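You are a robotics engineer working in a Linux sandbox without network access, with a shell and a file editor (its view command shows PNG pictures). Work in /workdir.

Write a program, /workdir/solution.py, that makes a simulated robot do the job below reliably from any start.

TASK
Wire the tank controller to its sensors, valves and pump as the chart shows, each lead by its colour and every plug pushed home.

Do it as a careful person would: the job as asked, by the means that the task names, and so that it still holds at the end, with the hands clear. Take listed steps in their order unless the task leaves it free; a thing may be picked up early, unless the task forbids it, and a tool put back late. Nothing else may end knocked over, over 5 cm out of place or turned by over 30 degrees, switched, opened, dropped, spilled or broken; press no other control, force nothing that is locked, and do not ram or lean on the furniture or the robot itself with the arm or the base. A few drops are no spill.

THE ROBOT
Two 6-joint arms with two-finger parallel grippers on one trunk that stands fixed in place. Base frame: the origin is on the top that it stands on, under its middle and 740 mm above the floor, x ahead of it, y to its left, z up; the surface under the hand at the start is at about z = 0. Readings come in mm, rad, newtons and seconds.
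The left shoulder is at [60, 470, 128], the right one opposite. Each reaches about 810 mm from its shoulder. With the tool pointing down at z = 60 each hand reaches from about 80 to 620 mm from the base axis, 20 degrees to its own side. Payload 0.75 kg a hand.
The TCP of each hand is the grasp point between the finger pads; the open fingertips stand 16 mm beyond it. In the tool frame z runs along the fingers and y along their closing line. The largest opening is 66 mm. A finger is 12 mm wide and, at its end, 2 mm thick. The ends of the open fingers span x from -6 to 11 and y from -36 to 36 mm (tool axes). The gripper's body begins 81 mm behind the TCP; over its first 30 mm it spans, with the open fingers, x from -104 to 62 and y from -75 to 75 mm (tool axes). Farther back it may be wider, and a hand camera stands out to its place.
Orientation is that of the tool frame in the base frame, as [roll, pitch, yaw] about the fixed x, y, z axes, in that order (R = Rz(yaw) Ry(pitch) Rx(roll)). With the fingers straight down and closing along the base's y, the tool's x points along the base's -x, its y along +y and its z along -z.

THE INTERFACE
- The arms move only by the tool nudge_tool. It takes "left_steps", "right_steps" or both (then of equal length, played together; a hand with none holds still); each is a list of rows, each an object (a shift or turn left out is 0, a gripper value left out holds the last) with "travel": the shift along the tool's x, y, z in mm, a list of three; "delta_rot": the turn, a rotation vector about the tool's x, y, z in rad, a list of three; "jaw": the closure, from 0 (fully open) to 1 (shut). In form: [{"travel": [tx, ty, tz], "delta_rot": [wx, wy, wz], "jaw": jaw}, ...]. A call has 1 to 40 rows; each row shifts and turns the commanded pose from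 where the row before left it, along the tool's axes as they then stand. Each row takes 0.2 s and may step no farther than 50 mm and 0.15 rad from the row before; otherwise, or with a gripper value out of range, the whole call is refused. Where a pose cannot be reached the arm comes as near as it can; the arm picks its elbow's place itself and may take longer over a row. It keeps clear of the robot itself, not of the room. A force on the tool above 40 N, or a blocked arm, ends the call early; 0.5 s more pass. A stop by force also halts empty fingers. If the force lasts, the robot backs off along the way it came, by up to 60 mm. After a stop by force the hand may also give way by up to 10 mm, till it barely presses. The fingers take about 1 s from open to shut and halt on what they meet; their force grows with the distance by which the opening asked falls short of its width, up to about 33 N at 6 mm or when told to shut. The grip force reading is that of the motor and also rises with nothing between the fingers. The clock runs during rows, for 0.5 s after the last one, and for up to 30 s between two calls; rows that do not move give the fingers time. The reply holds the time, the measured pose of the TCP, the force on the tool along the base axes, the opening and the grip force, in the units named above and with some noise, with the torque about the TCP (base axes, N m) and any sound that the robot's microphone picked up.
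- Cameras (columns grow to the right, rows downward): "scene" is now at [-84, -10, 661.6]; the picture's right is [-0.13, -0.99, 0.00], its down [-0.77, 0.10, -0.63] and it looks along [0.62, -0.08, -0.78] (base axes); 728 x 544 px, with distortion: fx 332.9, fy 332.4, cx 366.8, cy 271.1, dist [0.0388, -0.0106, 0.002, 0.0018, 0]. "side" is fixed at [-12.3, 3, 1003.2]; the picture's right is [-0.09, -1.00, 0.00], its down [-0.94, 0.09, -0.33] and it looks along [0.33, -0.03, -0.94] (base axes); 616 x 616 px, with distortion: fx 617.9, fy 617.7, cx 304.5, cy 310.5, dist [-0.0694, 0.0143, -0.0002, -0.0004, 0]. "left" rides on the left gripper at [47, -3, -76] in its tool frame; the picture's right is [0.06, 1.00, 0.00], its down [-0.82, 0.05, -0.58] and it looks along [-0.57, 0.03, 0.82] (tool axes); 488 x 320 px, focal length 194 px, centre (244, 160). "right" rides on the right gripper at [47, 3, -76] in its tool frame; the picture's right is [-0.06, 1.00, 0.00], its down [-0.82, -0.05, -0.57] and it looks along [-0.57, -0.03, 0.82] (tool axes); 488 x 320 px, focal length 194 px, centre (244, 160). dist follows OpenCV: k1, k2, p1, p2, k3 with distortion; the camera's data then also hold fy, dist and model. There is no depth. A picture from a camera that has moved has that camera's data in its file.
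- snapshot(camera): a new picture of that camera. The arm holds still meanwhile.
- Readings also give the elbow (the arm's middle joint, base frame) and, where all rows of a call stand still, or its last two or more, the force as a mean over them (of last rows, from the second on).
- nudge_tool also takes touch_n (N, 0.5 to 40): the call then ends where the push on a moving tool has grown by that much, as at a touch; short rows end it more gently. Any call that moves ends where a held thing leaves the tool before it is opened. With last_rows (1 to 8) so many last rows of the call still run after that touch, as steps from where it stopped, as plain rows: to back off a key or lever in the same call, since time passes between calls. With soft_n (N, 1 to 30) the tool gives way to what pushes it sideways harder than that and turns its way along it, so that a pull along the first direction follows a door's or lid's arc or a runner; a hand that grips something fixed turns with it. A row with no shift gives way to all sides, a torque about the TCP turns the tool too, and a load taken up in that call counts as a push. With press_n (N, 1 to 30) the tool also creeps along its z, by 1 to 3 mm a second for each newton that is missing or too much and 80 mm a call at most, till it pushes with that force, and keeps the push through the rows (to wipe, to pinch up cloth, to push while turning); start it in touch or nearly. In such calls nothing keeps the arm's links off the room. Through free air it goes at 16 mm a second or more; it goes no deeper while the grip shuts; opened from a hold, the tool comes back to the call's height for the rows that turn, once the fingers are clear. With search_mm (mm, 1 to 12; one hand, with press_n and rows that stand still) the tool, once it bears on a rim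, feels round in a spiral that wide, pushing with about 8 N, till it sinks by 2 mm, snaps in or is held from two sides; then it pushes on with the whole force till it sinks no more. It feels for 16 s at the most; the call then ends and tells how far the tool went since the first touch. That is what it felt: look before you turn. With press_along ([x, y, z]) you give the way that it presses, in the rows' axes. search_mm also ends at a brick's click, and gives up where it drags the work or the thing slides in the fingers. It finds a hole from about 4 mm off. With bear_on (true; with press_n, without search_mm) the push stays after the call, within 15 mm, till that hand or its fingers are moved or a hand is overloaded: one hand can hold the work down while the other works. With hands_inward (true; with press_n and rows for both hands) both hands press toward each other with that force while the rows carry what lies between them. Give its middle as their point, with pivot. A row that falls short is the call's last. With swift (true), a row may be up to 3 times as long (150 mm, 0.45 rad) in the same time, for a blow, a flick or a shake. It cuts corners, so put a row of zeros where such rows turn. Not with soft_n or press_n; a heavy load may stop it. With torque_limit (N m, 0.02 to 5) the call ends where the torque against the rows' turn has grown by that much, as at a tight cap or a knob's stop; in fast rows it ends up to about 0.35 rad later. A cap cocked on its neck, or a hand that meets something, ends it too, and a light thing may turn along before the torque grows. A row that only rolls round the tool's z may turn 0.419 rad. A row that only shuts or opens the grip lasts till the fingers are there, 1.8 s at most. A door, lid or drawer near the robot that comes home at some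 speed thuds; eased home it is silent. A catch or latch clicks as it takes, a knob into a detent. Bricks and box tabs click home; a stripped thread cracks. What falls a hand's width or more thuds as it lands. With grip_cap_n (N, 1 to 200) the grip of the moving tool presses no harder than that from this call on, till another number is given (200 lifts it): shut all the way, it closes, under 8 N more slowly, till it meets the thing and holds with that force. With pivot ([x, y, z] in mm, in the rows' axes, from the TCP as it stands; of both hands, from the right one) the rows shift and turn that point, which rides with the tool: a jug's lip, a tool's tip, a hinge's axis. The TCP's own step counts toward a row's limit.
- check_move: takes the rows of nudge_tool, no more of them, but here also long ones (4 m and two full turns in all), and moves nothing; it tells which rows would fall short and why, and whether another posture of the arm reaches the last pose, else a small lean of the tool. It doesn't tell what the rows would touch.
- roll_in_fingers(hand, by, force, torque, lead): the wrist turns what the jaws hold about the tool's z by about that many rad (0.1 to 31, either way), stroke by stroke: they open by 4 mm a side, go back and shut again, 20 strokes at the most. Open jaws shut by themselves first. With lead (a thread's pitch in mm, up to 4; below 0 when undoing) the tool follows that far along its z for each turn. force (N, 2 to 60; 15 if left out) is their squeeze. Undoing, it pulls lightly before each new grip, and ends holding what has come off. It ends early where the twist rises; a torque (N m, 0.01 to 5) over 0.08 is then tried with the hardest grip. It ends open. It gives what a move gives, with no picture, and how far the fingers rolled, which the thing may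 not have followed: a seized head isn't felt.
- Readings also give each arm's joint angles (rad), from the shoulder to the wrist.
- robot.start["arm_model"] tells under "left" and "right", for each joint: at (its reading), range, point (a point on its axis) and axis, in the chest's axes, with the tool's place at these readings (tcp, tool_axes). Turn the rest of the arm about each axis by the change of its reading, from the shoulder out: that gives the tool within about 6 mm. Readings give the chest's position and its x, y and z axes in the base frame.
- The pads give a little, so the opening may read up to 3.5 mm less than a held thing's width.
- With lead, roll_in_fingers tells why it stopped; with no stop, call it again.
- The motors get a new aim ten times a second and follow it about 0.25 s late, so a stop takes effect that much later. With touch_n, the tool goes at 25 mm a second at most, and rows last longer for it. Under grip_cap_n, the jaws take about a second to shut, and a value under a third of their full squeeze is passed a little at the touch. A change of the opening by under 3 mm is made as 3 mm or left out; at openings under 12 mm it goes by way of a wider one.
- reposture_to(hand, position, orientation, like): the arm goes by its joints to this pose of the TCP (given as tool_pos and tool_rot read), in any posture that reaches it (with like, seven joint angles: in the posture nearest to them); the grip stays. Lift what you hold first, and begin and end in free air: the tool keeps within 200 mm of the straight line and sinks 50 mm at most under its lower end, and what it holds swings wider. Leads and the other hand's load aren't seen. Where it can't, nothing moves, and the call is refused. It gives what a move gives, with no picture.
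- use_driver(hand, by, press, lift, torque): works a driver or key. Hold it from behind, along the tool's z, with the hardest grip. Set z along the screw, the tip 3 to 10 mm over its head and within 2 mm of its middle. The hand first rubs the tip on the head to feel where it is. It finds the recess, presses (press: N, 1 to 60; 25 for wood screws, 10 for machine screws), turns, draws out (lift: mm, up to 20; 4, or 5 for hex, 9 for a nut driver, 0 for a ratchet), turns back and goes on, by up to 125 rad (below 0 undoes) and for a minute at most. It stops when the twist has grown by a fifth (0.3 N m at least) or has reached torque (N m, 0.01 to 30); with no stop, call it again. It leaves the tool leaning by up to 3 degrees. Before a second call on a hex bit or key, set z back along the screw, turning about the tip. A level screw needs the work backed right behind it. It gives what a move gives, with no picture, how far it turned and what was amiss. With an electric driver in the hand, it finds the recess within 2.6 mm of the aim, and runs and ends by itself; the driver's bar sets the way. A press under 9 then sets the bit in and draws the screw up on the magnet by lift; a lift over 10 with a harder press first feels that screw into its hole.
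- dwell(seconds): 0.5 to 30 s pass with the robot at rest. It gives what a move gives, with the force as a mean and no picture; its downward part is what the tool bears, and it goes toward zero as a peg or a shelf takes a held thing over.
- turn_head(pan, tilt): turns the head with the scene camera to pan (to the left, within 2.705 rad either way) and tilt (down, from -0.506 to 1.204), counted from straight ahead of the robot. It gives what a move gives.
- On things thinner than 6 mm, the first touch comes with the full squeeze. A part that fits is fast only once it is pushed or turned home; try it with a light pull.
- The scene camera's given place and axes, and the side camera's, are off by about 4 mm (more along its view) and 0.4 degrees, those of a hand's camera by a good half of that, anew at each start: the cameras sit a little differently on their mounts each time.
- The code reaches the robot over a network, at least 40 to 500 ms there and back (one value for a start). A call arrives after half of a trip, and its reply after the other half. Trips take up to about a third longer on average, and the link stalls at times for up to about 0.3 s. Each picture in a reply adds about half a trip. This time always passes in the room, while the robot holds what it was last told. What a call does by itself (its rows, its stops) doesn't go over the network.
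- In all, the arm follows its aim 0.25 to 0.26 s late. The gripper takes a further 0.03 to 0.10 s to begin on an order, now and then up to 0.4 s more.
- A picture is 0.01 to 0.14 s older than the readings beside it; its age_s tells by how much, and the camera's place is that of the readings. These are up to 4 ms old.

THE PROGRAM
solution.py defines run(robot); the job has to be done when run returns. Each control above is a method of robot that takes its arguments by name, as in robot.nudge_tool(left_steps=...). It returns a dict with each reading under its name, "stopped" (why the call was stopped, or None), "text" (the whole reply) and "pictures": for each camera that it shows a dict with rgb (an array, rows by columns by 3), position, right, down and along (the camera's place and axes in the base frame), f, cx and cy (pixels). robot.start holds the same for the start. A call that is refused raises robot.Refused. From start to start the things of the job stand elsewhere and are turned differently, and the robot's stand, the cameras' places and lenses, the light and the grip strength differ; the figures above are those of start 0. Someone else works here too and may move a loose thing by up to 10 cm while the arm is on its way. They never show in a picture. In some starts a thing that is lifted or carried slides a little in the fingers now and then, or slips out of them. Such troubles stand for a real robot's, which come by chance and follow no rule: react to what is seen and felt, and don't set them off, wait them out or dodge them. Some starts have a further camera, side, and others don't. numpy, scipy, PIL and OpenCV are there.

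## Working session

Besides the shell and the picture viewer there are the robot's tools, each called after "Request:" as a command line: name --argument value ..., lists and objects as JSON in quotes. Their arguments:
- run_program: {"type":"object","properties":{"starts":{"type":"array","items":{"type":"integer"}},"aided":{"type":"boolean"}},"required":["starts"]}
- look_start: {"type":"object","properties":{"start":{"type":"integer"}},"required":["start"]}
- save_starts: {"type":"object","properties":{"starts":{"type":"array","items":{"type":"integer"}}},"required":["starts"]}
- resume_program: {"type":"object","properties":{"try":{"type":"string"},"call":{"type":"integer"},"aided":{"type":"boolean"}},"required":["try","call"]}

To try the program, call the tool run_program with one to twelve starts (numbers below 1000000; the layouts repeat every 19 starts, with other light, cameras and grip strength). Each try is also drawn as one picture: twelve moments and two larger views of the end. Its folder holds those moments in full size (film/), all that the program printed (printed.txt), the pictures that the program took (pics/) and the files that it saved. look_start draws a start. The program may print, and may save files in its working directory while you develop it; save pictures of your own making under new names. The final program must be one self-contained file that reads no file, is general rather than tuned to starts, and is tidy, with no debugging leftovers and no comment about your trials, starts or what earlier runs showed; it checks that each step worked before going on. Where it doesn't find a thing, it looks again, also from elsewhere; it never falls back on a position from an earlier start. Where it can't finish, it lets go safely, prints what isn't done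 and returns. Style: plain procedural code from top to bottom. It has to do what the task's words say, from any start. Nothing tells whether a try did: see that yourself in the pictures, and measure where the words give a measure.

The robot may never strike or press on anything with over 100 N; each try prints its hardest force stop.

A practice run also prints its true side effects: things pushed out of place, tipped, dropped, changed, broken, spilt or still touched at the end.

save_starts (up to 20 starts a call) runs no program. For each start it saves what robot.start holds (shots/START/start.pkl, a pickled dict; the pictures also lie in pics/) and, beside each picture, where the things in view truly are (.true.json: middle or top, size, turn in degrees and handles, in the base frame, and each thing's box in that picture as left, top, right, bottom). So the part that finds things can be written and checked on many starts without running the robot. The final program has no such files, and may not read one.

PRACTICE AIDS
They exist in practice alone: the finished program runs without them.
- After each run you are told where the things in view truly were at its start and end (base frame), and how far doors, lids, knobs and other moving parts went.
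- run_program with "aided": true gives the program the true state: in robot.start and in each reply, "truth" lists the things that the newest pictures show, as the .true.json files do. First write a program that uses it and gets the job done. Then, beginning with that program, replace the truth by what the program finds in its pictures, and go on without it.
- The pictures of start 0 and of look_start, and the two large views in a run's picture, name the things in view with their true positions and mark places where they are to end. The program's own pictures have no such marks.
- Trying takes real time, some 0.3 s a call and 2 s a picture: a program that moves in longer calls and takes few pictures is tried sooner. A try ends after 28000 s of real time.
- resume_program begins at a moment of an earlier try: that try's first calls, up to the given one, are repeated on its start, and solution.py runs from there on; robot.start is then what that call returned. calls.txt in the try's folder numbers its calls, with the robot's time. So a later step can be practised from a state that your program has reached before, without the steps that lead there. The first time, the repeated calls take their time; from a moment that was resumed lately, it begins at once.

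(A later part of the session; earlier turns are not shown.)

```bash
cd /workdir && sed -n 880,1320p solution.py
```

```text
            break
        except Trouble:
            step = [np.clip(-110 - true_pose(arm)[0][0], -20, 20), 0.05 * (home[0] - arm.read[0])[1], 40]
            send(job, arm, [inverse(arm, shifted(arm.read, step), arm.joints)[0]])
    note_readings(arm, job.robot.reposture_to(hand=arm.name, position=home[0].tolist(), orientation=[np.pi, 0, np.pi]))
    arm.command, arm.parked = home, True
    arm.drag = np.clip(arm.drag, -0.004, 0.004)


def hand_picture(job, arm):
    camera = make_camera(job.robot.snapshot(camera=arm.name)["pictures"][arm.name])
    axes = camera.axes @ arm.mount[1].T
    camera.joints = inverse(arm, (camera.position - axes @ arm.mount[0], axes), arm.joints)[0]
    camera.opening = arm.opening
    return camera


def look_down(job, arm, centre):
    """A picture of the hand camera at its true place, and its colour images judged by the mat around centre."""
    picture = hand_picture(job, arm)
    camera = on_hand(arm, picture)
    return camera, colour_images(camera, free_of_fingers(arm, picture, 1), centre, 70)


def head_picture(job, pan=0.0, tilt=0.95):
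    """A picture of the whole bench, with both arms out of the way."""
    for arm in job.arms:
        park(job, arm)
    if job.head != (pan, tilt):
        job.robot.turn_head(pan=pan, tilt=tilt)
        job.head = (pan, tilt)
    camera = make_camera(job.robot.snapshot(camera="scene")["pictures"]["scene"])
    return placed(camera, *to_bench(job.bench, (camera.position, camera.axes)))


# ---------------------------------------------------------------- surveying the bench and reading the chart

HEAD_VIEWS = ((0.0, 0.95), (0.15, 0.8), (-0.15, 0.85), (0.0, 1.1))


def find_bench(job):
    """Set up the bench frame from a picture of the head camera."""
    for view in HEAD_VIEWS:
        camera = head_picture(job, *view)
        place = find_controller(camera)
        if place is not None:
            devices = find_devices(placed(camera, *to_bench(place, (camera.position, camera.axes))))
            if devices is not None:
                job.bench = place
                for arm in job.arms:
                    arm.fit[BENCH], arm.fit[DEVICES] = place, devices
                    arm.first_fit = arm.fit.copy()
                return
    raise Trouble("the controller and its five devices were not found")


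def view_pose(arm, target, distance, heading, lean, bias):
    """A pose near the wanted one from which the hand camera sees target, bias off the tool's z; or None."""
    points = hand_points(WIDEST)
    for less, aside, roll in sorted(product((0, 0.12, 0.24, -0.12), (0, 40, 80, 120), (0, 0.2)),
                                    key=lambda c: 3 * abs(c[0]) + c[1] / 100 + c[2]):
        axes = tool_axes(heading, lean - less, -arm.side * roll)
        sight = distance * np.array([-np.sin(bias), 0, np.cos(bias)])
        pose = (target + arm.side * aside * Y - axes @ (arm.mount[0] + sight), axes)
        if pose[0][2] > 70 and clearance(arm, [pose], points)[0] > 25 and posture(arm, pose) is not None:
            return pose
    return None


def look_at(job, arm, y, distance, heading, lean, bias):
    """Add a view of the equipment at y to the arm's calibration; gives the picture if that worked."""
    pose = view_pose(arm, np.array([0, y, 50.0]), distance, heading, lean, bias)
    if pose is None:
        return None
    try:
        travel(job, arm, pose, WIDEST, rest=1)
    except Trouble:
        return None
    camera = hand_picture(job, arm)
    return camera if add_view(arm, camera) else None


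def ink(grey):
    """Writing without the shading of its ground."""
    grey = np.log(grey.astype(np.float32) + 10)
    return cv2.GaussianBlur(grey, (0, 0), 0.8) - cv2.GaussianBlur(grey, (0, 0), sigmaX=7, sigmaY=0.8)


def name_picture(arm, camera, socket):
    """The name on a device's front, cut out tightly; None if a finger hides it."""
    corner = np.array([0, socket_places(arm.fit)[socket] + 29.5, NAME_HEIGHT + 5])
    grey, free = (rectify(on_hand(arm, camera), image, corner, -0.4 * Y, -0.4 * Z, (148, 26))
                  for image in (camera.rgb.mean(2), free_of_fingers(arm, camera, 1)))
    return ink(grey) if free.min() > 0.9 else None


def survey(job, arm):
    """Calibrate the arm on the controller, and take the names of the devices on its side."""
    side = arm.side
    for y, distance, heading, lean, bias in ((20, 210, 0, 0.6, 0.15), (20, 190, -0.6, 0.5, 0.3), (50, 190, 0.45, 0.5, 0.3),
                                             (46, 170, 0, 0.2, 0.6), (92, 150, 0, 0.4, 0.35)):
        look_at(job, arm, side * y, distance, side * heading, lean, bias)
    sockets = [socket for socket in range(PORTS, 2 * PORTS) if socket_places(arm.fit)[socket] * side > 0]
    for socket in sockets[::-side]:
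        for distance, heading, lean in ((165, 0, 0.45), (180, 0.3, 0.4), (190, -0.3, 0.3)):
            camera = look_at(job, arm, socket_places(arm.fit)[socket], distance, heading, lean, 0.22)
            job.names[socket] = None if camera is None else name_picture(arm, camera, socket)
            if job.names[socket] is not None:
                break
        else:
            raise Trouble("a device's name could not be read")
    if len(arm.views) < 4:
        raise Trouble("the " + arm.name + " hand's camera did not find the equipment")


def chart_rows(camera):
    """For each port from the top, the hue of its bar and a picture of its device's name; or None."""
    slope = turn(0.45 * Y) @ Z
    chart = rectify(camera, camera.rgb, np.array([130, 400, 0]) + 460 * slope, -Y, -slope, (800, 440))
    teal = (tealness(chart) - np.median(tealness(chart)) > 0.4).astype(np.uint8)
    cv2.drawContours(teal, cv2.findContours(teal, cv2.RETR_EXTERNAL, cv2.CHAIN_APPROX_SIMPLE)[0], -1, 1, -1)
    teal = cv2.morphologyEx(cv2.morphologyEx(teal, cv2.MORPH_CLOSE, np.ones((1, 21))), cv2.MORPH_OPEN, np.ones((21, 1)))
    boxes = cv2.connectedComponentsWithStats(teal)[2]
    cells = sorted(((y + h / 2, x + w / 2) for x, y, w, h, _ in boxes if 65 < w < 130 and 25 < h < 55))
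    if len(cells) != PORTS:
        return None
    pitch = (cells[-1][0] - cells[0][0]) / (PORTS - 1)
    rows = []
    for y, x in cells:
        def part(left, right, top, bottom):
            return chart[int(y + top * pitch):int(y + bottom * pitch), int(x + left * pitch):int(x + right * pitch)]
        name = part(4.3, 7.9, -0.5, 0.5)
        tint = np.log((np.median(part(1.5, 4, 0.12, 0.24), (0, 1)) + 8) / (np.median(name, (0, 1)) + 8))
        rows.append((tint - tint.mean(), ink(cv2.resize(name.mean(2), None, fx=60 / pitch, fy=60 / pitch))))
    return rows


def resemblance(name, written):
    """How well a device's name matches the one written in a row of the chart."""
    return max(cv2.matchTemplate(written, cv2.resize(name, None, fx=scale, fy=scale * stretch), cv2.TM_CCOEFF_NORMED).max()
               for scale in np.arange(0.92, 1.2, 0.015) for stretch in (0.9, 1.0, 1.1))


def read_chart(job):
    """The colour, port and device of every lead."""
    for view in HEAD_VIEWS:
        rows = chart_rows(head_picture(job, *view))
        if rows is None:
            continue
        tints = np.array(list(TINTS.values()))
        colours = linear_sum_assignment([np.linalg.norm(tints - tint, axis=1) for tint, _ in rows])[1]
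        scores = np.array([[resemblance(job.names[PORTS + k], written) for k in range(PORTS)] for _, written in rows])
        devices = linear_sum_assignment(scores, maximize=True)[1]
        if (scores.argmax(1) == devices).sum() >= PORTS - 1:
            return [Record(colour=list(TINTS)[colour], port=port, device=PORTS + int(device))
                    for port, (colour, device) in enumerate(zip(colours, devices))]
    raise Trouble("the chart could not be read")


# ---------------------------------------------------------------- picking up a plug

PAD_MIDDLE, FINGER_END = 2.5, 16.0
LEAN = 0.26
HELD_WIDTH = 13.6
USUAL_HOLD = Record(centre=np.array([PAD_MIDDLE, 0, 10.0]), axis=tool_axes(0, LEAN).T @ X)

PLACES_ALONG = {0: 0, -4: 0.7, 3: 1.5, 13: 8, -16: 9}

# Ways to take a plug, with what speaks against each: lean, roll, place along the plug, opening,
# height of the fingertips over the mat, and half a turn of the hand.
GRASPS = [Record(lean=lean, roll=roll, along=along, opening=opening, floor=floor, flip=flip, cost=sum(costs))
          for (lean, roll, along, opening, floor, flip), costs in (
              zip(*choice) for choice in product(
                  ((LEAN, 0), (0.17, 1), (0.4, 1.5), (0.0, 6)), ((0, 0), (0.15, 1), (-0.15, 1), (0.3, 3), (-0.3, 3)),
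                  PLACES_ALONG.items(), ((28, 0), (21, 0.8)), ((0, 0), (3.5, 2)),
                  ((0, 0), (np.pi, 10))))]


def backed_off(pose, distance):
    return shifted(pose, -distance * pose[1][:, 2])


def grasp_pose(plug, grasp):
    """The tool's pose for a grasp, or None if the pads would not reach down to the axis of a plug on the mat."""
    axes = tool_axes(heading_of(plug) + grasp.flip, grasp.lean + np.cos(grasp.flip) * plug.axis[2], grasp.roll)
    tips = np.concatenate([finger_corners(grasp.opening, side)[:4] for side in (1, -1)]) - [PAD_MIDDLE, 0, FINGER_END]
    lowest = grasp.floor - (tips @ axes[2]).min()
    if BARREL_RADIUS - lowest < 1.5:
        return None
    overlap = min((plug.centre[2] - lowest) / -axes[2, 2], 7)
    return plug.centre + grasp.along * plug.axis - axes @ [PAD_MIDDLE, 0, FINGER_END - overlap], axes


def crowding(plug, grasp, clutter):
    """How much of other leads lies where the fingers come down and close."""
    if clutter is None:
        return 0
    across = np.linspace(BARREL_RADIUS + 2, grasp.opening / 2 + 4, 5)
    spots = np.array([(grasp.along + u, side * v, 0) for u in (-8, -4, 0, 4, 8) for v in across for side in (1, -1)])
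    covered = clutter.shows(spots @ turn(Z * heading_of(plug)).T + plug.centre * [1, 1, 0] + 2.5 * Z).reshape(-1, 2)
    sides = np.minimum(covered.mean(0) * 6, 1)
    return np.inf if clutter.covers[grasp.along] else sides.sum() * (2 if grasp.floor else 5) + 12 * sides.min()


def plan_grasp(arm, plug, clutter=None, tried=()):
    """The best grasp that the arm can make, or None."""
    crowd = {}
    for grasp in GRASPS:
        key = grasp.along, grasp.opening, grasp.floor
        crowd[key] = crowd[key] if key in crowd else crowding(plug, grasp, clutter) + 4 * tried.count(key)
    reachable = {}
    for cost, grasp in sorted(((g.cost + crowd[g.along, g.opening, g.floor], g) for g in GRASPS), key=lambda c: c[0]):
        pose, key = grasp_pose(plug, grasp), (grasp.lean, grasp.roll, grasp.flip)
        if pose is None or cost == np.inf:
            continue
        poses = [backed_off(pose, distance) for distance in (0, 15, 35, 90)]
        if key not in reachable:
            reachable[key] = posture(arm, poses[0]) is not None and posture(arm, poses[-1]) is not None
        if reachable[key] and clearance(arm, poses, hand_points(grasp.opening)).min() > 3.5:
            return Record(**{**vars(grasp), "cost": cost, "pose": pose})
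    return None


def clutter_around(camera, images, plug, colour):
    """Which points show anything of a lead but this plug, and which leads cover the places to take it."""
    leads = np.max(list(images.values()), 0) * beside_plug(camera, plug)
    return Record(shows=lambda points: (sample(leads, project(camera, points)) > 0.45) * (points[:, 0] < -2),
                  covers={along: cover_of(camera, images, plug, colour, along) for along in PLACES_ALONG})


def look_at_plug(job, arm, colour, plug, reach):
    """The plug near its expected place as the hand camera sees it, and the clutter around it.

    It is found by its colour and placed by its edges; in the hand's shadow the edges alone have to do.
    """
    camera, images = look_down(job, arm, plug.centre)
    found = find_plugs(camera, images[colour], plug.centre[:2] - reach, plug.centre[:2] + reach, plug.centre[2])
    found = [other for other in found if other.score > 0.45]
    guesses = [plug, min(found, key=lambda other: np.linalg.norm(other.centre - plug.centre) - 100 * other.score, default=plug)]
    shifts, turns = np.mgrid[-6:6.1:0.5, -6:6.1:0.5, 0:1].reshape(3, -1).T, np.radians(np.arange(-12, 13, 2))[:, None] * Z
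    plug = guesses[1]
    sharp = max((search_plug(camera, guess, shifts, turns) for guess in guesses
                 if np.linalg.norm(guess.centre - plug.centre) < 16), key=lambda other: other.score)
    sharp = fit_plug(camera, sharp, np.array([3, 3, 0.7, 0.02, 0.02, 0.2]))
    if sharp.score > 0.6:
        sight = camera.position - sharp.centre
        plug = changed(sharp, np.r_[sight / sight[2] * max(BARREL_RADIUS - sharp.centre[2], 0), 0, 0, 0])
    elif not found:
        raise Trouble("the " + colour + " plug is not where it was")
    return plug, clutter_around(camera, images, plug, colour)


def plug_in_hand(arm, picture):
    """Where the plug sits between the fingers, in the tool frame, or None if that isn't clear."""
    camera = in_tool(arm, picture)
    for around, along, up, pitch in ((arm.holding, 3, 2, 6), (USUAL_HOLD, 12, 6, 26)):
        shifts = np.mgrid[-along:along + 0.1:0.5, -0.7:0.8:0.7, -up:up + 0.1:1].reshape(3, -1).T
        hold = search_plug(camera, around, shifts, np.radians(np.arange(-pitch, pitch + 1, 2))[:, None] * Y)
        hold = fit_plug(camera, hold, np.array([4, 1, 4, 0.01, 0.1, 0.01]))
        if hold.score > 0.7:
            return hold
    return None


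def held_plug(arm):
    """The plug in the fingers, in the bench frame."""
    position, axes = true_pose(arm)
    return Record(centre=position + axes @ arm.holding.centre, axis=axes @ arm.holding.axis)


def close_on(job, arm, pose, opening, plug):
    """Come down along the fingers to a pose and shut them on the plug there."""
    above = backed_off(pose, 18)
    travel(job, arm, above, opening, 0)
    settle(job, arm, above, FINGER_END * Z, [1.5, 1.5, 3])
    move(job, arm, pose, step=6, free=False)
    position, axes = true_pose(arm)
    if np.linalg.norm(position - pose[0]) > 9:
        move(job, arm, backed_off(pose, 45), free=False)
        raise HemmedIn("the " + arm.name + " fingers came down on something")
    send(job, arm, [], 0, rest=1)
    arm.holding = Record(centre=axes.T @ (plug.centre - position) * [1, 0, 1], axis=unit(axes.T @ plug.axis * [1, 0, 1]))


def let_go(job, arm, opening=26.0):
    """Open the fingers where they are and draw them back."""
    for _ in range(3):
        send(job, arm, [], opening, rest=1)
        if arm.opening > opening - 5:
            break
    arm.holding = None
    move(job, arm, backed_off(true_pose(arm), 45))


def drags_cable(job, arm, picture):
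    """Whether a cable is pinched with the held plug: unlike one on the mat, it stays in view when the hand moves."""
    start, sides = true_pose(arm), cables_beside(arm, picture)
    inward = 1 if start[0][0] < -110 else -0.7
    for shift in ((14 * inward, 22, 5), (30 * inward, -16, 10), (0, -26, 5)):
        pose = shifted(start, shift)
        if sides.any() and posture(arm, pose) is not None and clearance(arm, [pose], hand_points(HELD_WIDTH))[0] > 10:
            move(job, arm, pose)
            sides &= cables_beside(arm, hand_picture(job, arm))
    return sides.sum() == 1


def pick_up(job, arm, colour, plug, history):
    """Look at the plug from above, close in, take it and lift it.

    Tells whether it sits in the fingers as it should; a plug that comes up tangled is a trouble.
    A stiff cable can hold the pin up off the mat: that shows only in the hand, and is kept in the history.
    """
    clutter, tried = None, history.grasps
    for distance, reach in ((90, 110), (35, 25), (0, 0)):
        grasp = plan_grasp(arm, plug, clutter, tried)
        if grasp is None:
            raise HemmedIn("the fingers cannot get at the " + colour + " plug", clutter and clutter.covers[0])
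        if distance:
            travel(job, arm, backed_off(grasp.pose, distance), WIDEST if distance > 50 else grasp.opening,
                   0 if clutter else 95)
            plug, clutter = look_at_plug(job, arm, colour, plug, reach)
            plug.axis = turn(Z * heading_of(plug)) @ turn(-Y * history.pitch * (plug.centre[2] > 10)) @ X
    tried.append((grasp.along, grasp.opening, grasp.floor))
    arm.picked_at = plug
    close_on(job, arm, backed_off(grasp.pose, 0 if grasp.floor else -1), grasp.opening, plug)
    if arm.opening > 4:
        move(job, arm, backed_off(grasp.pose, 40))
    if arm.opening < 4:
        raise Trouble("the " + colour + " plug was missed")
    if abs(grasp.along) > 6 or abs(arm.opening - HELD_WIDTH) > 1.2:
        raise Trouble("the " + colour + " plug was not taken by its barrel alone")
    if grasp.flip:
        return False
    camera, images = look_down(job, arm, plug.centre)
    arm.holding = plug_in_hand(arm, camera) or arm.holding
    if cover_of(camera, images, held_plug(arm), colour, grasp.along) or (len(tried) < 5 and drags_cable(job, arm, camera)):
        raise Trouble("a cable came up with the " + colour + " plug")
    history.pitch = np.clip(held_plug(arm).axis[2], 0, 0.3)
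    return -0.05 < arm.holding.axis[2] < 0.43


def lay_down_pose(arm, spot, heading):
    """The tool's pose that lays the held plug on the mat."""
    hold = arm.holding
    flip = np.pi * (hold.axis[0] > 0)
    axes = tool_axes(heading + flip, np.clip(np.arctan(-hold.axis[2] / hold.axis[0]), -0.1, 0.45))
    position = np.r_[spot, BARREL_RADIUS + 0.5] - axes @ hold.centre
    return raised((position, axes), FINGER_END + 2)


def lay_down(job, arm, spots):
    """Lay the held plug on the first of these spots that the arm can get to."""
    for spot, heading in spots:
        pose = lay_down_pose(arm, spot, heading)
        poses = [pose, backed_off(pose, 45)]
        if all(posture(arm, each) is not None for each in poses) and clearance(arm, poses, hand_points(26)).min() > 6:
            travel(job, arm, poses[1], height=70)
            move(job, arm, pose, step=12, free=False)
            let_go(job, arm)
            return
    raise Trouble("there is no room to lay the plug down")


# ---------------------------------------------------------------- freeing a plug that is hemmed in

CABLE_OPENING = 20.0
LEAD_REACH = 400.0


def cable_pose(arm, stretch, shift):
    """The tool's pose with its fingertips on the mat around a cable, such that it can also go by shift; or None."""
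    points = hand_points(CABLE_OPENING)
    for roll, lean, flip in product((0, 0.15, -0.15, 0.28, -0.28), (0.1, 0.25), (0, np.pi)):
        axes = tool_axes(heading_of(stretch) + flip, lean, roll)
        pose = (stretch.centre * [1, 1, 0] - axes @ [PAD_MIDDLE, 0, FINGER_END - 1], axes)
        poses = [backed_off(shifted(pose, share * shift), distance) for share in (0, 0.5, 1) for distance in (0, 60)]
        if all(clearance(arm, [each], points)[0] > 6 and posture(arm, each) is not None for each in poses):
            return pose
    return None


def shifts_of(lengths):
    return np.array([length * turn(Z * a) @ X for length in lengths for a in np.arange(16) * np.pi / 8])


def pulls(stretches, end, room, anchors):
    """Ways to draw a cable's end to where there is room without tugging at its seated end: cost, stretch and shift."""
    shifts = shifts_of((60, 90, 130, 180))
    slacks = [lengths_along(stretches, anchor) for anchor in anchors]
    for stretch, trail, *slack in zip(stretches, lengths_along(stretches, end), *slacks):
        targets = stretch.centre + shifts
        spans = np.linalg.norm((targets - end)[:, :2], axis=1)
        ways = (targets - end) * [1, 1, 0] / spans[:, None]
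        ends = end + np.maximum(spans - trail, 0)[:, None] * ways
        gaps = np.min([room(ends + along * ways) for along in (-25, 0, 20)], 0)
        costs = trail / 20 + np.linalg.norm(shifts, axis=1) / 10 - np.minimum(gaps, 32) - 20 * stretch.score
        costs += 0.6 * np.maximum(45 + trail - spans, 0) + 0.8 * np.maximum(ends[:, 0] + 55, 0)
        swept = stretch.centre + np.linspace(0, 1, 40)[:, None, None] * shifts
        costs += ((room(swept) < 4) * np.where(swept[..., 0] > -115, 18, 5)).max(0)
        good = (spans > np.linalg.norm(stretch.centre - end) + 30) & (np.abs(targets[:, 0] + 175) < 115)
        for anchor, length in zip(anchors, slack):
            good &= np.linalg.norm((targets - anchor)[:, :2], axis=1) < length
        if trail > 35 and stretch.score > 0.3:
            yield from ((cost, stretch, shift) for cost, shift in zip(costs[good], shifts[good]))


def shoves(stretches, plug, anchors):
    """Ways to move a cable sideways off a plug without tugging at its seated ends: cost, stretch to take and shift."""
    shifts = shifts_of((35, 50, 70))
    for stretch in stretches:
        trail = np.linalg.norm((stretch.centre - plug.centre)[:2])
        targets = stretch.centre + shifts
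        gaps = np.abs(np.cross(stretch.axis, shifts)[:, 2]) * (1 - trail / 160) - BARREL_RADIUS
        costs = trail / 8 + np.linalg.norm(shifts, axis=1) / 10 - np.minimum(gaps, 32) - 20 * stretch.score + 15
        over_own_cable = unit(plug.centre - stretch.centre) @ plug.axis > 0.93
        costs += 22 * over_own_cable
        good = (gaps > 10) & (np.linalg.norm(targets - plug.centre, axis=1) > max(trail, 50) - 10) & (targets[:, 0] < -25)
        for anchor in anchors:
            good &= np.linalg.norm(targets - anchor, axis=1) < 1.1 * np.linalg.norm(stretch.centre - anchor) + 6
        if trail > 35 and stretch.score > 0.3:
            yield from ((cost, stretch, shift) for cost, shift in zip(costs[good], shifts[good]))


def drag(job, arm, start, shift):
    """Move the shut hand in short legs; where a taut cable holds it back, slacken that cable again."""
    count = int(np.linalg.norm(shift) / 22) + 1
    for leg in range(count + 1):
        goal = shifted(start, shift * leg / count)
        move(job, arm, goal, step=12, free=False)
        if arm.stopped or np.linalg.norm(true_pose(arm)[0] - goal[0]) > 6.5:
            move(job, arm, shifted(start, shift * max(leg - 3, 0) / count), free=False)
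            raise Trouble("a cable holds the " + arm.name + " hand back")


def pull_cable(job, arm, colour, stretch, shift):
    """Take a cable where the hand camera sees it, and move it along the mat."""
    travel(job, arm, backed_off(cable_pose(arm, stretch, shift), 55), WIDEST)
    camera, images = look_down(job, arm, stretch.centre)
    found = [other for other in find_stretches(camera, images, colour, stretch.centre - 30, stretch.centre + 30)
             if other.score > 0.3]
    found.sort(key=lambda other: np.linalg.norm(other.centre - stretch.centre) - 40 * other.score)
```

```bash
cd /workdir && sed -n 1320,1720p solution.py
```

```text
    found.sort(key=lambda other: np.linalg.norm(other.centre - stretch.centre) - 40 * other.score)
    pose = cable_pose(arm, found[0], shift) if found else None
    if pose is None:
        raise Trouble("the " + colour + " cable cannot be taken")
    close_on(job, arm, pose, CABLE_OPENING, found[0])
    try:
        drag(job, arm, shifted(pose, 10 * Z), shift)
    finally:
        let_go(job, arm, CABLE_OPENING)


# ---------------------------------------------------------------- pushing a plug home

HOME_DEPTH = 8.3


def socket_place(arm, socket):
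    return np.array([0, socket_places(arm.fit)[socket], SOCKET_HEIGHT])


def pin_pose(hold, place, roll, depth):
    """The tool's pose with the held plug square to the socket at this place, and its pin so far past the face."""
    axes = tool_axes(0, np.arctan2(hold.axis[2], -hold.axis[0]), roll)
    axes = turn(np.cross(axes @ hold.axis, X)) @ axes
    return place + depth * X - axes @ pin_end(hold), axes


def plan_insertion(arm, hold, socket):
    """The roll about the plug's axis with which the arm can push it home, or None."""
    place = socket_place(arm, socket)
    toward = np.sign(place[1] + arm.fit[BENCH][1] - arm.points[0, 1])
    if hold.axis[0] > -0.8:
        return None
    for roll, bend in ((0, 0.9), (0.15, 0.9), (0.3, 0.8), (0.42, 0.6)):
        home = pin_pose(hold, place, toward * roll, HOME_DEPTH)
        if (all(posture(arm, shifted(home, -back * X), bend=bend) is not None for back in (0, 42))
                and clearance(arm, [home], hand_points(22))[0] > 1.5):
            return toward * roll
    return None


def socket_in_view(arm, picture, socket, plug):
    """Where the arm has to aim for the socket, going by a picture taken close to it with this plug in the way."""
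    camera = on_hand(arm, picture)
    mask = free_of_fingers(arm, picture, 2) * beside_plug(camera, plug)
    match = match_edges(camera, mask, arm.fit, [socket], 6, np.array([1.2] * 3 + [0.004] * 3))
    place = socket_place(arm, socket)
    seen = camera.position + turn(-match.change[3:]) @ (place - camera.position - match.change[:3])
    return seen if match.share > 0.6 and len(match.pixels) > 15 else place


def pin_depth(arm, place):
    return (pin_end(held_plug(arm)) - place)[0]


def press(job, arm, start, end, forces):
    """Push along x with these forces in turn, while the joints go from start to end.

    The joints are soft, so each is commanded ahead by its share of the load over its stiffness.
    """
    give = forward(arm, start)[2][:3].T @ (turn(Z * arm.fit[BENCH][2]) @ X) / STIFFNESS
    lead = lead_of(arm, start, arm.way)
    send(job, arm, [start + min(force / 20, 1) * (end - start) + lead + force * give for force in forces])


def pulse(force):
    return [0.6 * force, 0.8 * force, force, force, force, 0.6 * force, 8]


def push_home(job, arm, place, roll):
    """Push lightly; if the pin goes in, push ever harder until the plug snaps, and once more to seat it fully.

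    Tells whether the pin went in.
    """
    start, end = arm.joints, trace(arm, [pin_pose(arm.holding, place, roll, HOME_DEPTH)])
    if end is None:
        raise Trouble("the " + arm.name + " arm cannot push the plug home")
    press(job, arm, start, end[0], [4, 8, 10])
    entered = arm.snapped or pin_depth(arm, place) > 1.4
    for force, depth in ((18, 0.2), (24, 1.4), (29, 2.4), (34, 2.4)):
        if not arm.snapped and not depth < pin_depth(arm, place) < HOME_DEPTH + 2:
            break
        press(job, arm, start, end[0], pulse(force))
        if arm.snapped:
            press(job, arm, start, end[0], pulse(max(force, 23)))
            break
    send(job, arm, [arm.joints + lead_of(arm, arm.joints, 0 * arm.way)])
    return entered


def holds_fast(job, arm, place, roll):
    """Whether a plug that went in without a snap stays under a light pull; if so, it is pushed once more."""
    depth = pin_depth(arm, place)
    move(job, arm, pin_pose(arm.holding, place, roll, depth - 10), step=4, free=False)
    if pin_depth(arm, place) < depth - 5:
        return False
    move(job, arm, pin_pose(arm.holding, place, roll, depth), step=4, free=False)
    push_home(job, arm, place, roll)
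    return True


def insert(job, arm, colour, socket):
    """Carry the held plug to the socket, push it home and let go."""
    place, roll = socket_place(arm, socket), plan_insertion(arm, arm.holding, socket)
    travel(job, arm, shifted(pin_pose(arm.holding, place, roll, -26), 28 * Z), height=75)
    arm.snapped = jammed = False
    for attempt in range(5):
        move(job, arm, pin_pose(arm.holding, place, roll, -32 if attempt % 2 else -24), step=10)
        if arm.opening < 4:
            raise Trouble("the " + colour + " plug slipped out")
        picture = hand_picture(job, arm)
        hold = plug_in_hand(arm, picture)
        if hold is None and attempt == 0:
            continue
        if hold is None and attempt > 1:
            break
        arm.holding = hold or arm.holding
        place, roll = socket_in_view(arm, picture, socket, held_plug(arm)), plan_insertion(arm, arm.holding, socket)
        if roll is None:
            raise Trouble("the " + colour + " plug has shifted in the fingers")
        if jammed:
            # A cable may hang before the socket: come down close to the face to push it out of the way.
            for depth, rise in ((-40, 0), (-40, 28), (-5, 28), (-5, -9)):
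                move(job, arm, shifted(pin_pose(arm.holding, place, roll, depth), rise * Z), step=10)
        move(job, arm, pin_pose(arm.holding, place, roll, -9), step=6)
        before = pin_pose(arm.holding, place, roll, -3.5)
        move(job, arm, before, step=3)
        settle(job, arm, before, pin_end(arm.holding), [2, 0.7, 0.8])
        move(job, arm, pin_pose(arm.holding, place, roll, 1.5), step=2.5, free=False)
        jammed = push_home(job, arm, place, roll)
        if arm.snapped or (jammed and holds_fast(job, arm, place, roll)):
            job.seated[socket] = colour
            let_go(job, arm, 22)
            return
    move(job, arm, pin_pose(arm.holding, place, roll, -24), step=10)
    raise Trouble("the " + colour + " plug does not go into its socket")


def look_at_socket(job, arm, colour, socket):
    """The socket's place and how far its plug stands out beyond home, or None if the plug isn't there."""
    place, roll = socket_place(arm, socket), plan_insertion(arm, USUAL_HOLD, socket)
    found = None
    for distance, back in ((50, 0), (60, 25)):
        above = backed_off(pin_pose(USUAL_HOLD, place, roll, HOME_DEPTH - back), distance)
        travel(job, arm, above, 50, height=0 if true_pose(arm)[0][2] < 130 else 130, rest=1)
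        camera, images = look_down(job, arm, place - 70 * X)
        plug = Record(centre=place + (HOME_DEPTH - PIN_END) * X, axis=X)
        seen = socket_in_view(arm, camera, socket, plug)
        plug.centre += seen - place
        if colour_shares(camera, images, plug)[colour] < 0.2:
            continue
        fitted = search_plug(camera, plug, np.mgrid[-8:2.1:0.5, -1:1.1:0.5, 0:1].reshape(3, -1).T, [0 * Z])
        fitted = fit_plug(camera, fitted, np.array([3, 0.7, 0.1, 0.01, 0.02, 0.02]))
        if fitted.score > 0.55:
            return seen, (plug.centre - fitted.centre)[0]
        found = seen, 0.0
    return found


def push_again(job, arm, socket, place, out):
    """Take hold of a plug that stands out of its socket and push it home."""
    roll = plan_insertion(arm, USUAL_HOLD, socket)
    plug = Record(centre=place + (HOME_DEPTH - PIN_END - out) * X, axis=X)
    close_on(job, arm, pin_pose(USUAL_HOLD, place, roll, HOME_DEPTH - out), 24, plug)
    arm.snapped = False
    try:
        push_home(job, arm, place, roll)
    finally:
        let_go(job, arm, 22)


# ---------------------------------------------------------------- the job

MAT_LOW, MAT_HIGH = np.array([-420, -720]), np.array([0, 720])


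def look_over(job, view=HEAD_VIEWS[0]):
    """A picture of the head camera with a colour image for every lead."""
    camera = head_picture(job, *view)
    camera.images = colour_images(camera, np.ones(camera.rgb.shape[:2], np.float32), -150 * X, 250)
    return camera


def seated_ends(job, colour):
    """Where the barrels of a lead's seated plugs are."""
    return [socket_place(job.arms[0], socket) - COLLAR_END * X for socket in job.seated if job.seated[socket] == colour]


def loose_plugs(job, scene, colour):
    """The plugs of a lead that lie on the mat."""
    seated = [project(scene, end) for end in seated_ends(job, colour)]
    plugs = [plug for plug in find_plugs(scene, scene.images[colour], MAT_LOW, MAT_HIGH, BARREL_RADIUS)
             if plug.score > 0.5 and all(np.linalg.norm(project(scene, plug.centre) - pixel) > 8 for pixel in seated)]
    return plugs[:2 - len(seated)]


def free_room(job, scene, colour):
    """A function that gives for points on the mat the distance to the nearest lead of another colour.

    The mat close to the shoulders, where the hands work badly, counts as taken.
    """
    others = rectify(scene, other_leads(scene.images, colour), np.r_[MAT_LOW, CABLE_RADIUS], 2 * X, 2 * Y,
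                     (MAT_HIGH - MAT_LOW) // 2)
    for arm in job.arms:
        shoulder = to_bench(job.bench, (arm.points[0], FINGERS_DOWN))[0]
        cv2.circle(others, ((shoulder[:2] - MAT_LOW) / 2).astype(int).tolist(), 85, 1, -1)
    room = 2 * distance_transform_edt(others < 0.35)
    return lambda points: nearest(room, (points[..., :2] - MAT_LOW) / 2)


def free_spots(job, scene, colour, plug, takers, limit=np.inf):
    """Places and headings at most limit from a plug to lay it down where one of these arms can take it, the best first."""
    room, anchors = free_room(job, scene, colour), seated_ends(job, colour)
    spots = np.mgrid[-280:-69:10, -600:601:10].reshape(2, -1).T
    spots = spots[np.linalg.norm(spots - plug.centre[:2] - [min(limit / 3, 25), 0], axis=1) < limit]
    for anchor in anchors:
        spots = spots[np.linalg.norm(spots - anchor[:2], axis=1) < LEAD_REACH]
    gaps = np.min([room(spots + along * plug.axis[:2]) for along in (-18, 0, 18)], 0)
    spots = spots[np.argsort(np.linalg.norm(spots - plug.centre[:2], axis=1) / 8 - np.minimum(gaps, 35))]
    for spot, heading in product(spots, heading_of(plug) + np.array([0, 0.6, -0.6, 1.2, -1.2])):
        pose = grasp_pose(Record(centre=np.r_[spot, BARREL_RADIUS], axis=turn(Z * heading) @ X), GRASPS[0])
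        if any(all(posture(arm, backed_off(pose, distance), bend=0.9) is not None for distance in (0, 90)) for arm in takers):
            yield spot, heading


def arms_for(job, socket):
    """The arms that can push a plug into a socket, the nearest first."""
    y = socket_place(job.arms[0], socket)[1] + job.bench[1]
    arms = [arm for arm in job.arms if plan_insertion(arm, USUAL_HOLD, socket) is not None]
    return sorted(arms, key=lambda arm: abs(y - arm.points[0, 1]))


def choose_arm(job, plug, socket):
    """The arm that takes the plug best, preferring one that also reaches the socket."""
    choices = []
    for arm in job.arms:
        grasp, roll = plan_grasp(arm, plug), plan_insertion(arm, USUAL_HOLD, socket)
        if grasp is not None:
            away = abs(socket_place(arm, socket)[1] + job.bench[1] - arm.points[0, 1])
            choices.append((grasp.cost + (30 if roll is None else 10 * abs(roll)) + away / 100, arm))
    if not choices:
        raise HemmedIn("neither hand can get at the plug")
    return min(choices, key=lambda choice: choice[0])[1]


def put_away(job, spots_for=lambda arm: ()):
    """Lay down whatever a hand holds: on one of these spots, or else close to where it is."""
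    for arm in job.arms:
        if arm.holding and arm.opening > 4:
            plug = held_plug(arm)
            nearby = [(np.array([min(plug.centre[0], -80) - back, plug.centre[1] + arm.side * aside]), heading_of(plug))
                      for aside in (0, 50, -50, 100) for back in (0, 40, 80)]
            for spots in (spots_for(arm), nearby):
                with suppress(Trouble):
                    if arm.holding:
                        lay_down(job, arm, spots)
        if arm.holding:
            with suppress(Trouble):
                let_go(job, arm)


def ways_to_free(job, scene, colour, plug, cover):
    """Ways to bring this plug, or else the lead's end that is out of sight, into the open: colour, cost, stretch and shift.

    Either its own cable is pulled or the one that covers it.
    """
    anchors, cable = seated_ends(job, colour), find_stretches(scene, scene.images, colour, MAT_LOW, MAT_HIGH)[::3]
    if not cable:
        raise Trouble("the " + colour + " lead is not to be seen")
    end = plug or cable[lengths_along(cable, (anchors + [cable[0].centre])[0]).argmax()]
    ways = [(colour, *way) for way in pulls(cable, end.centre, free_room(job, scene, colour), anchors)]
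    if cover:
        cable = find_stretches(scene, scene.images, cover, MAT_LOW, MAT_HIGH)[::3]
        ways += [(cover, *way) for way in shoves(cable, end, seated_ends(job, cover))]
    return ways


def free_plug(job, ways, taken):
    """Move a cable in the best of these ways that a hand can manage, if possible not again at a place already taken."""
    ways.sort(key=lambda way: way[1] + 25 * sum(np.linalg.norm(way[2].centre - place) < 35 for place in taken))
    takers = {}
    for colour, _, stretch, shift in ways[::2]:
        key = tuple(stretch.centre)
        if key not in takers:
            takers[key] = [arm for arm in job.arms if cable_pose(arm, stretch, 0 * shift) is not None]
        for arm in sorted(takers[key], key=lambda arm: -arm.side * (stretch.centre[1] + job.bench[1])):
            if cable_pose(arm, stretch, shift) is not None:
                taken.append(stretch.centre)
                pull_cable(job, arm, colour, stretch, shift)
                return
    raise Trouble("no hand can get at a cable")


def find_loose_plug(job, colour, side):
    """A picture of the bench, and the loose plug of this colour that lies farthest toward a side or None."""
    for view in HEAD_VIEWS:
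        scene = look_over(job, view)
        plugs = loose_plugs(job, scene, colour)
        if plugs:
            break
    return scene, max(plugs, key=lambda plug: side * plug.centre[1], default=None)


def connect(job, colour, socket):
    """Put a loose plug of this colour into the socket: the one toward it, unless that one cannot be freed."""
    history, hindrance, misses, freeings = Record(grasps=[], pulls=[], pitch=0.0), None, 0, 0
    for _ in range(18):
        scene, plug = find_loose_plug(job, colour, socket_place(job.arms[0], socket)[1] * (-1) ** (freeings // 2))
        if plug is None or hindrance:
            with suppress(Trouble):
                free_plug(job, ways_to_free(job, scene, colour, plug, getattr(hindrance, "cover", None)), history.pulls)
            hindrance, misses, freeings = None, 0, freeings + 1
            continue
        try:
            arm = choose_arm(job, plug, socket)
            if pick_up(job, arm, colour, plug, history) and plan_insertion(arm, arm.holding, socket) is not None:
                insert(job, arm, colour, socket)
            else:
                lay_down(job, arm, free_spots(job, scene, colour, plug, arms_for(job, socket) or job.arms))
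        except Trouble as trouble:
            misses += 1
            hindrance = trouble if isinstance(trouble, HemmedIn) or misses == 3 else None
            # Close to where the plug was taken, so that nothing that came along with it is tugged at.
            put_away(job, lambda arm: free_spots(job, scene, colour, arm.picked_at, [arm], 70))
        if socket in job.seated:
            return


def check_plugs(job):
    """Look at every seated plug and push it again if it stands out; gives the sockets that are in order."""
    good = set()
    for arm in job.arms:
        park(job, arm)
    for arm in job.arms:
        sockets = [socket for socket in job.seated if (arms_for(job, socket) + job.arms)[0] is arm]
        for socket in sorted(sockets, key=lambda socket: arm.side * socket_place(arm, socket)[1]):
            for pushes_left in (2, 1, 0):
                try:
                    found = look_at_socket(job, arm, job.seated[socket], socket)
                    if found is None:
                        del job.seated[socket]
                        break
                    if found[1] < (0.75 if pushes_left == 2 else 1.2):
                        good.add(socket)
                        break
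                    if pushes_left:
                        push_again(job, arm, socket, *found)
                except Trouble:
                    park(job, arm)
        park(job, arm)
    return good


def wire_up(job, wires):
    """Connect the leads, those nearest to the equipment first; gives the sockets that are in order."""
    for _ in range(3):
        waiting = [wire for wire in wires if wire.device not in job.seated or wire.port not in job.seated]
        while waiting:
            scene = look_over(job)
            wire = max(waiting, key=lambda wire: max((plug.centre[0] for plug in loose_plugs(job, scene, wire.colour)),
                                                     default=0))
            waiting.remove(wire)
            for socket in (wire.device, wire.port):
                if socket not in job.seated:
                    connect(job, wire.colour, socket)
        good = check_plugs(job)
        if len(job.seated) == 2 * len(wires):
            break
    return good


def run(robot):
    seated = {}
    job = Record(robot=robot, arms=[make_arm(robot.start, name, seated) for name in ("left", "right")],
                 bench=np.zeros(3), head=None, names={}, seated=seated)
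    try:
        find_bench(job)
        for arm in job.arms:
            survey(job, arm)
            park(job, arm)
        wires = read_chart(job)
        good = wire_up(job, wires)
    except (Trouble, robot.Refused) as trouble:
        print("Not done: the wiring was broken off, as", trouble)
        with suppress(Trouble, robot.Refused):
            put_away(job)
            for arm in job.arms:
                park(job, arm)
        return
    for wire in wires:
        for socket, name in ((wire.port, "port %d" % (wire.port + 1)), (wire.device, "its device")):
            if socket not in good:
                print("Not done: the", wire.colour, "lead is not home in", name)
    if len(good) == 2 * len(wires):
        print("All leads are wired and pushed home.")
```

```bash
cd /workdir && python3 -m pyflakes solution.py 2>&1 | head; awk 'length>120{print FILENAME": "FNR": "length}' src/*.py | wc -l; grep -n '.\{121,\}' src/*.py | grep -v '#DBG' ; python3 - <<'E'
import ast,re
s=open('solution.py').read(); t=ast.parse(s)
names=[n.name for n in t.body if isinstance(n,(ast.FunctionDef,ast.ClassDef))]
for n in t.body:
    if isinstance(n,ast.Assign):
        for x in ast.walk(n.targets[0]):
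            if isinstance(x,ast.Name): names.append(x.id)
    if isinstance(n,(ast.Import,ast.ImportFrom)):
        names+= [a.asname or a.name for a in n.names]
loads={x.id for x in ast.walk(t) if isinstance(x,ast.Name) and isinstance(x.ctx,ast.Load)}
print('unused',[n for n in names if n not in loads])
import builtins
for f in t.body:
    if isinstance(f,ast.FunctionDef):
        st={x.id for x in ast.walk(f) if isinstance(x,ast.Name) and isinstance(x.ctx,ast.Store)}|{a.arg for g in ast.walk(f) if isinstance(g,ast.arguments) for a in g.args}|{g.name for g in ast.walk(f) if isinstance(g,ast.FunctionDef) and g is not f}|{g.name for g in ast.walk(f) if isinstance(g,ast.ExceptHandler) and g.name}
        ld={x.id for x in ast.walk(f) if isinstance(x,ast.Name) and isinstance(x.ctx,ast.Load)}
        if st-ld-{'_'}: print(f.name,'unused local',st-ld-{'_'})
        u=[n for n in ld-st if n not in names and not hasattr(builtins,n)]
        if u: print(f.name,'undefined',u)
at={x.attr for x in ast.walk(t) if isinstance(x,ast.Attribute) and isinstance(x.ctx,ast.Load)}
kw={k.arg for x in ast.walk(t) if isinstance(x,ast.Call) and getattr(x.func,'id','')=='Record' for k in x.keywords}
print('unused fields',kw-at)
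E
grep -n 'DBG' src/*.py | cut -c1-150 | head -60
```

```text
python3.13: No module named pyflakes
27
src/b_bench.py:127:    face = cv2.blur(rectify(camera, edge_image(camera), np.array([0, -600, SOCKET_HEIGHT - 20]), Y, Z, (1201, 41)), (7, 5))
src/b_bench.py:145:    for roll, closer in product(*(step * np.arange(-count, count + 1) for step, count in ((0.03, reach // 9), (7, reach // 14)))):
src/b_bench.py:152:            best_score, best_change = scores.max(), np.r_[closer * camera.axes[:, 2], camera.axes @ [down, -right, roll]]
src/c_leads.py:116:    return shortest_path(np.maximum(apart * (apart < 16), minimum_spanning_tree(apart).toarray()), directed=False, indices=0)[1:]
src/c_leads.py:139:    for start, end, radius, count in ((BOOT_END, -BARREL_END - 3, BOOT_RADIUS, 3), (-BARREL_END, BARREL_END, BARREL_RADIUS, 7),
src/c_leads.py:181:        scores = agreement(grain, project(camera, points + shifts[:, None]), np.c_[x * x - y * y, 2 * x * y]) / len(spots)
src/c_leads.py:209:    along, across = np.array(list(product(np.arange(max(start, BOOT_END), min(end, COLLAR_END), 1.0), (-0.5, 0, 0.5)))).T
src/c_leads.py:233:    zones = [cv2.convexHull(project(camera, grid((4, 28), side, (12, 20))).astype(np.int32)) for side in ((-12, 0), (0, 12))]
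src/e_survey.py:70:    for y, distance, heading, lean, bias in ((20, 210, 0, 0.6, 0.15), (20, 190, -0.6, 0.5, 0.3), (50, 190, 0.45, 0.5, 0.3),
src/e_survey.py:112:    return max(cv2.matchTemplate(written, cv2.resize(name, None, fx=scale, fy=scale * stretch), cv2.TM_CCOEFF_NORMED).max()
src/f_pick.py:83:    guesses = [plug, min(found, key=lambda other: np.linalg.norm(other.centre - plug.centre) - 100 * other.score, default=plug)]
src/f_pick.py:84:    shifts, turns = np.mgrid[-6:6.1:0.5, -6:6.1:0.5, 0:1].reshape(3, -1).T, np.radians(np.arange(-12, 13, 2))[:, None] * Z
src/f_pick.py:131:    arm.holding = Record(centre=axes.T @ (plug.centre - position) * [1, 0, 1], axis=unit(axes.T @ plug.axis * [1, 0, 1]))
src/f_pick.py:189:    if cover_of(camera, images, held_plug(arm), colour, grasp.along) or (len(tried) < 5 and drags_cable(job, arm, camera)):
src/f_pick.py:271:        good = (gaps > 10) & (np.linalg.norm(targets - plug.centre, axis=1) > max(trail, 50) - 10) & (targets[:, 0] < -25)
src/h_job.py:44:    """Places and headings at most limit from a plug to lay it down where one of these arms can take it, the best first."""
src/h_job.py:54:        if any(all(posture(arm, backed_off(pose, distance), bend=0.9) is not None for distance in (0, 90)) for arm in takers):
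src/h_job.py:96:    """Ways to bring this plug, or else the lead's end that is out of sight, into the open: colour, cost, stretch and shift.
unused ['run']
move undefined ['how']
unused fields {None}
src/b_bench.py:213:    log('view', arm.name, len(match.pixels), round(match.share, 2), match.change.round(3))  #DBG
src/c_leads.py:203:    fitted.dbg = spots, found, normals, weights  #DBG
src/d_motion.py:75:            log('STOPPED', arm.stopped)  #DBG
src/d_motion.py:88:    before = arm.joints  #DBG
src/d_motion.py:90:    record('move', arm=arm.name, before=before, path=path, commands=commands, way=arm.way, drag=arm.drag.copy(), joints=arm.joints,
src/d_motion.py:167:        log('  settle', error.round(1))  #DBG
src/d_motion.py:185:            log('PARK TROUBLE')  #DBG
src/e_survey.py:20:                log('bench', place, np.array(devices))  #DBG
src/e_survey.py:42:        log('no view pose', arm.name, y, distance, heading, lean)  #DBG
src/e_survey.py:49:    record('view', arm=arm.name, camera=camera)  #DBG
src/e_survey.py:84:    log('fit', arm.name, np.degrees(arm.fit[:6]), arm.fit[6:9], arm.fit[12:])  #DBG
src/e_survey.py:85:    record('fit', arm=arm.name, fit=arm.fit.copy())  #DBG
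src/e_survey.py:126:        log('chart', colours, devices, '\n', scores)  #DBG
src/f_pick.py:82:    record('plug', arm=arm.name, camera=camera, fit=arm.fit.copy(), colour=colour, expected=plug, found=found)  #DBG
src/f_pick.py:86:    rough = plug  #DBG
src/f_pick.py:95:    log('  seen', colour, plug.centre, round(np.degrees(heading_of(plug)), 1), 'rough %.2f fit %.2f' % (rough.score if found else 0, 
src/f_pick.py:105:        s = hold.score  #DBG
src/f_pick.py:107:        log('  in hand', hold.centre, 'lean %.1f yaw %.1f score %.2f %.2f' % (np.degrees(np.arcsin(hold.axis[2])), np.degrees(hold.a
src/f_pick.py:126:    log('  down', (position - pose[0]).round(1))  #DBG
src/f_pick.py:153:            record('beside', arm=arm.name, camera=hand_picture(job, arm), sides=sides.copy()); log('  beside', sides)  #DBG
src/f_pick.py:168:        log('  grasp', {k: round(float(v), 2) for k, v in vars(grasp).items() if k != 'pose'}, clutter and clutter.covers[0])  #DBG
src/f_pick.py:179:    log('  holding', arm.opening, arm.holding.centre, round(np.degrees(np.arcsin(arm.holding.axis[2])), 1))  #DBG
src/f_pick.py:187:    record('lifted', arm=arm.name, camera=camera, fit=arm.fit.copy(), colour=colour, holding=arm.holding)  #DBG
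src/f_pick.py:210:            log('  lay down', spot, heading)  #DBG
src/f_pick.py:284:        log('  drag', (true_pose(arm)[0] - goal[0]).round(1))  #DBG
src/f_pick.py:296:    record('cable', arm=arm.name, camera=camera, fit=arm.fit.copy(), colour=colour, expected=stretch, found=found)  #DBG
src/f_pick.py:302:    log('  PULL', found[0].centre, shift, arm.opening)  #DBG
src/g_insert.py:40:    log('  socket', (seen - place).round(1), len(match.pixels), round(match.share, 2))  #DBG
src/g_insert.py:67:    def rep(tag):  #DBG
src/g_insert.py:68:        log('   ', tag, pin_end(held_plug(arm)) - place, 'F', arm.force, 'w', arm.opening, 'SNAP' * arm.snapped)  #DBG
src/g_insert.py:72:    rep('entry')  #DBG
src/g_insert.py:74:    rep('10N')  #DBG
src/g_insert.py:80:        rep('push %d' % force)  #DBG
src/g_insert.py:83:            rep('push %d' % force)  #DBG
src/g_insert.py:93:    log('  tug', round(depth, 1), round(pin_depth(arm, place), 1))  #DBG
src/g_insert.py:111:        record('hold', arm=arm.name, camera=picture, fit=arm.fit.copy(), colour=colour, socket=socket, holding=arm.holding)  #DBG
src/g_insert.py:131:        record('home' if arm.snapped else 'miss', arm=arm.name, camera=hand_picture(job, arm), fit=arm.fit.copy(), colour=colour, 
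src/g_insert.py:136:        log('  MISS')  #DBG
src/g_insert.py:152:        record('check', arm=arm.name, camera=camera, fit=arm.fit.copy(), colour=colour, socket=socket, plug=plug)  #DBG
src/g_insert.py:157:        log('  check', colour, socket, fitted.centre - plug.centre, round(fitted.score, 2), round(colour_shares(camera, images, pl
src/h_job.py:12:    record('scene', camera=placed(camera, camera.position, camera.axes), seated=dict(job.seated), bench=job.bench)  #DBG
src/h_job.py:90:            log('  DROP', arm.opening)  #DBG
src/h_job.py:121:                log('  FREE', colour, arm.name, stretch.centre, shift, round(_, 1))  #DBG
src/h_job.py:133:        log('connect', colour, job.socket, [(plug.centre.round(), round(np.degrees(heading_of(plug))), round(plug.score, 2)) for plug
src/h_job.py:141:    job.socket = socket  #DBG
src/h_job.py:157:            log('TROUBLE', trouble)  #DBG
src/h_job.py:174:            log('connect', 'check', socket)  #DBG
src/h_job.py:187:                    log('TROUBLE in check')  #DBG
src/h_job.py:222:        look_over(job)  #DBG
```

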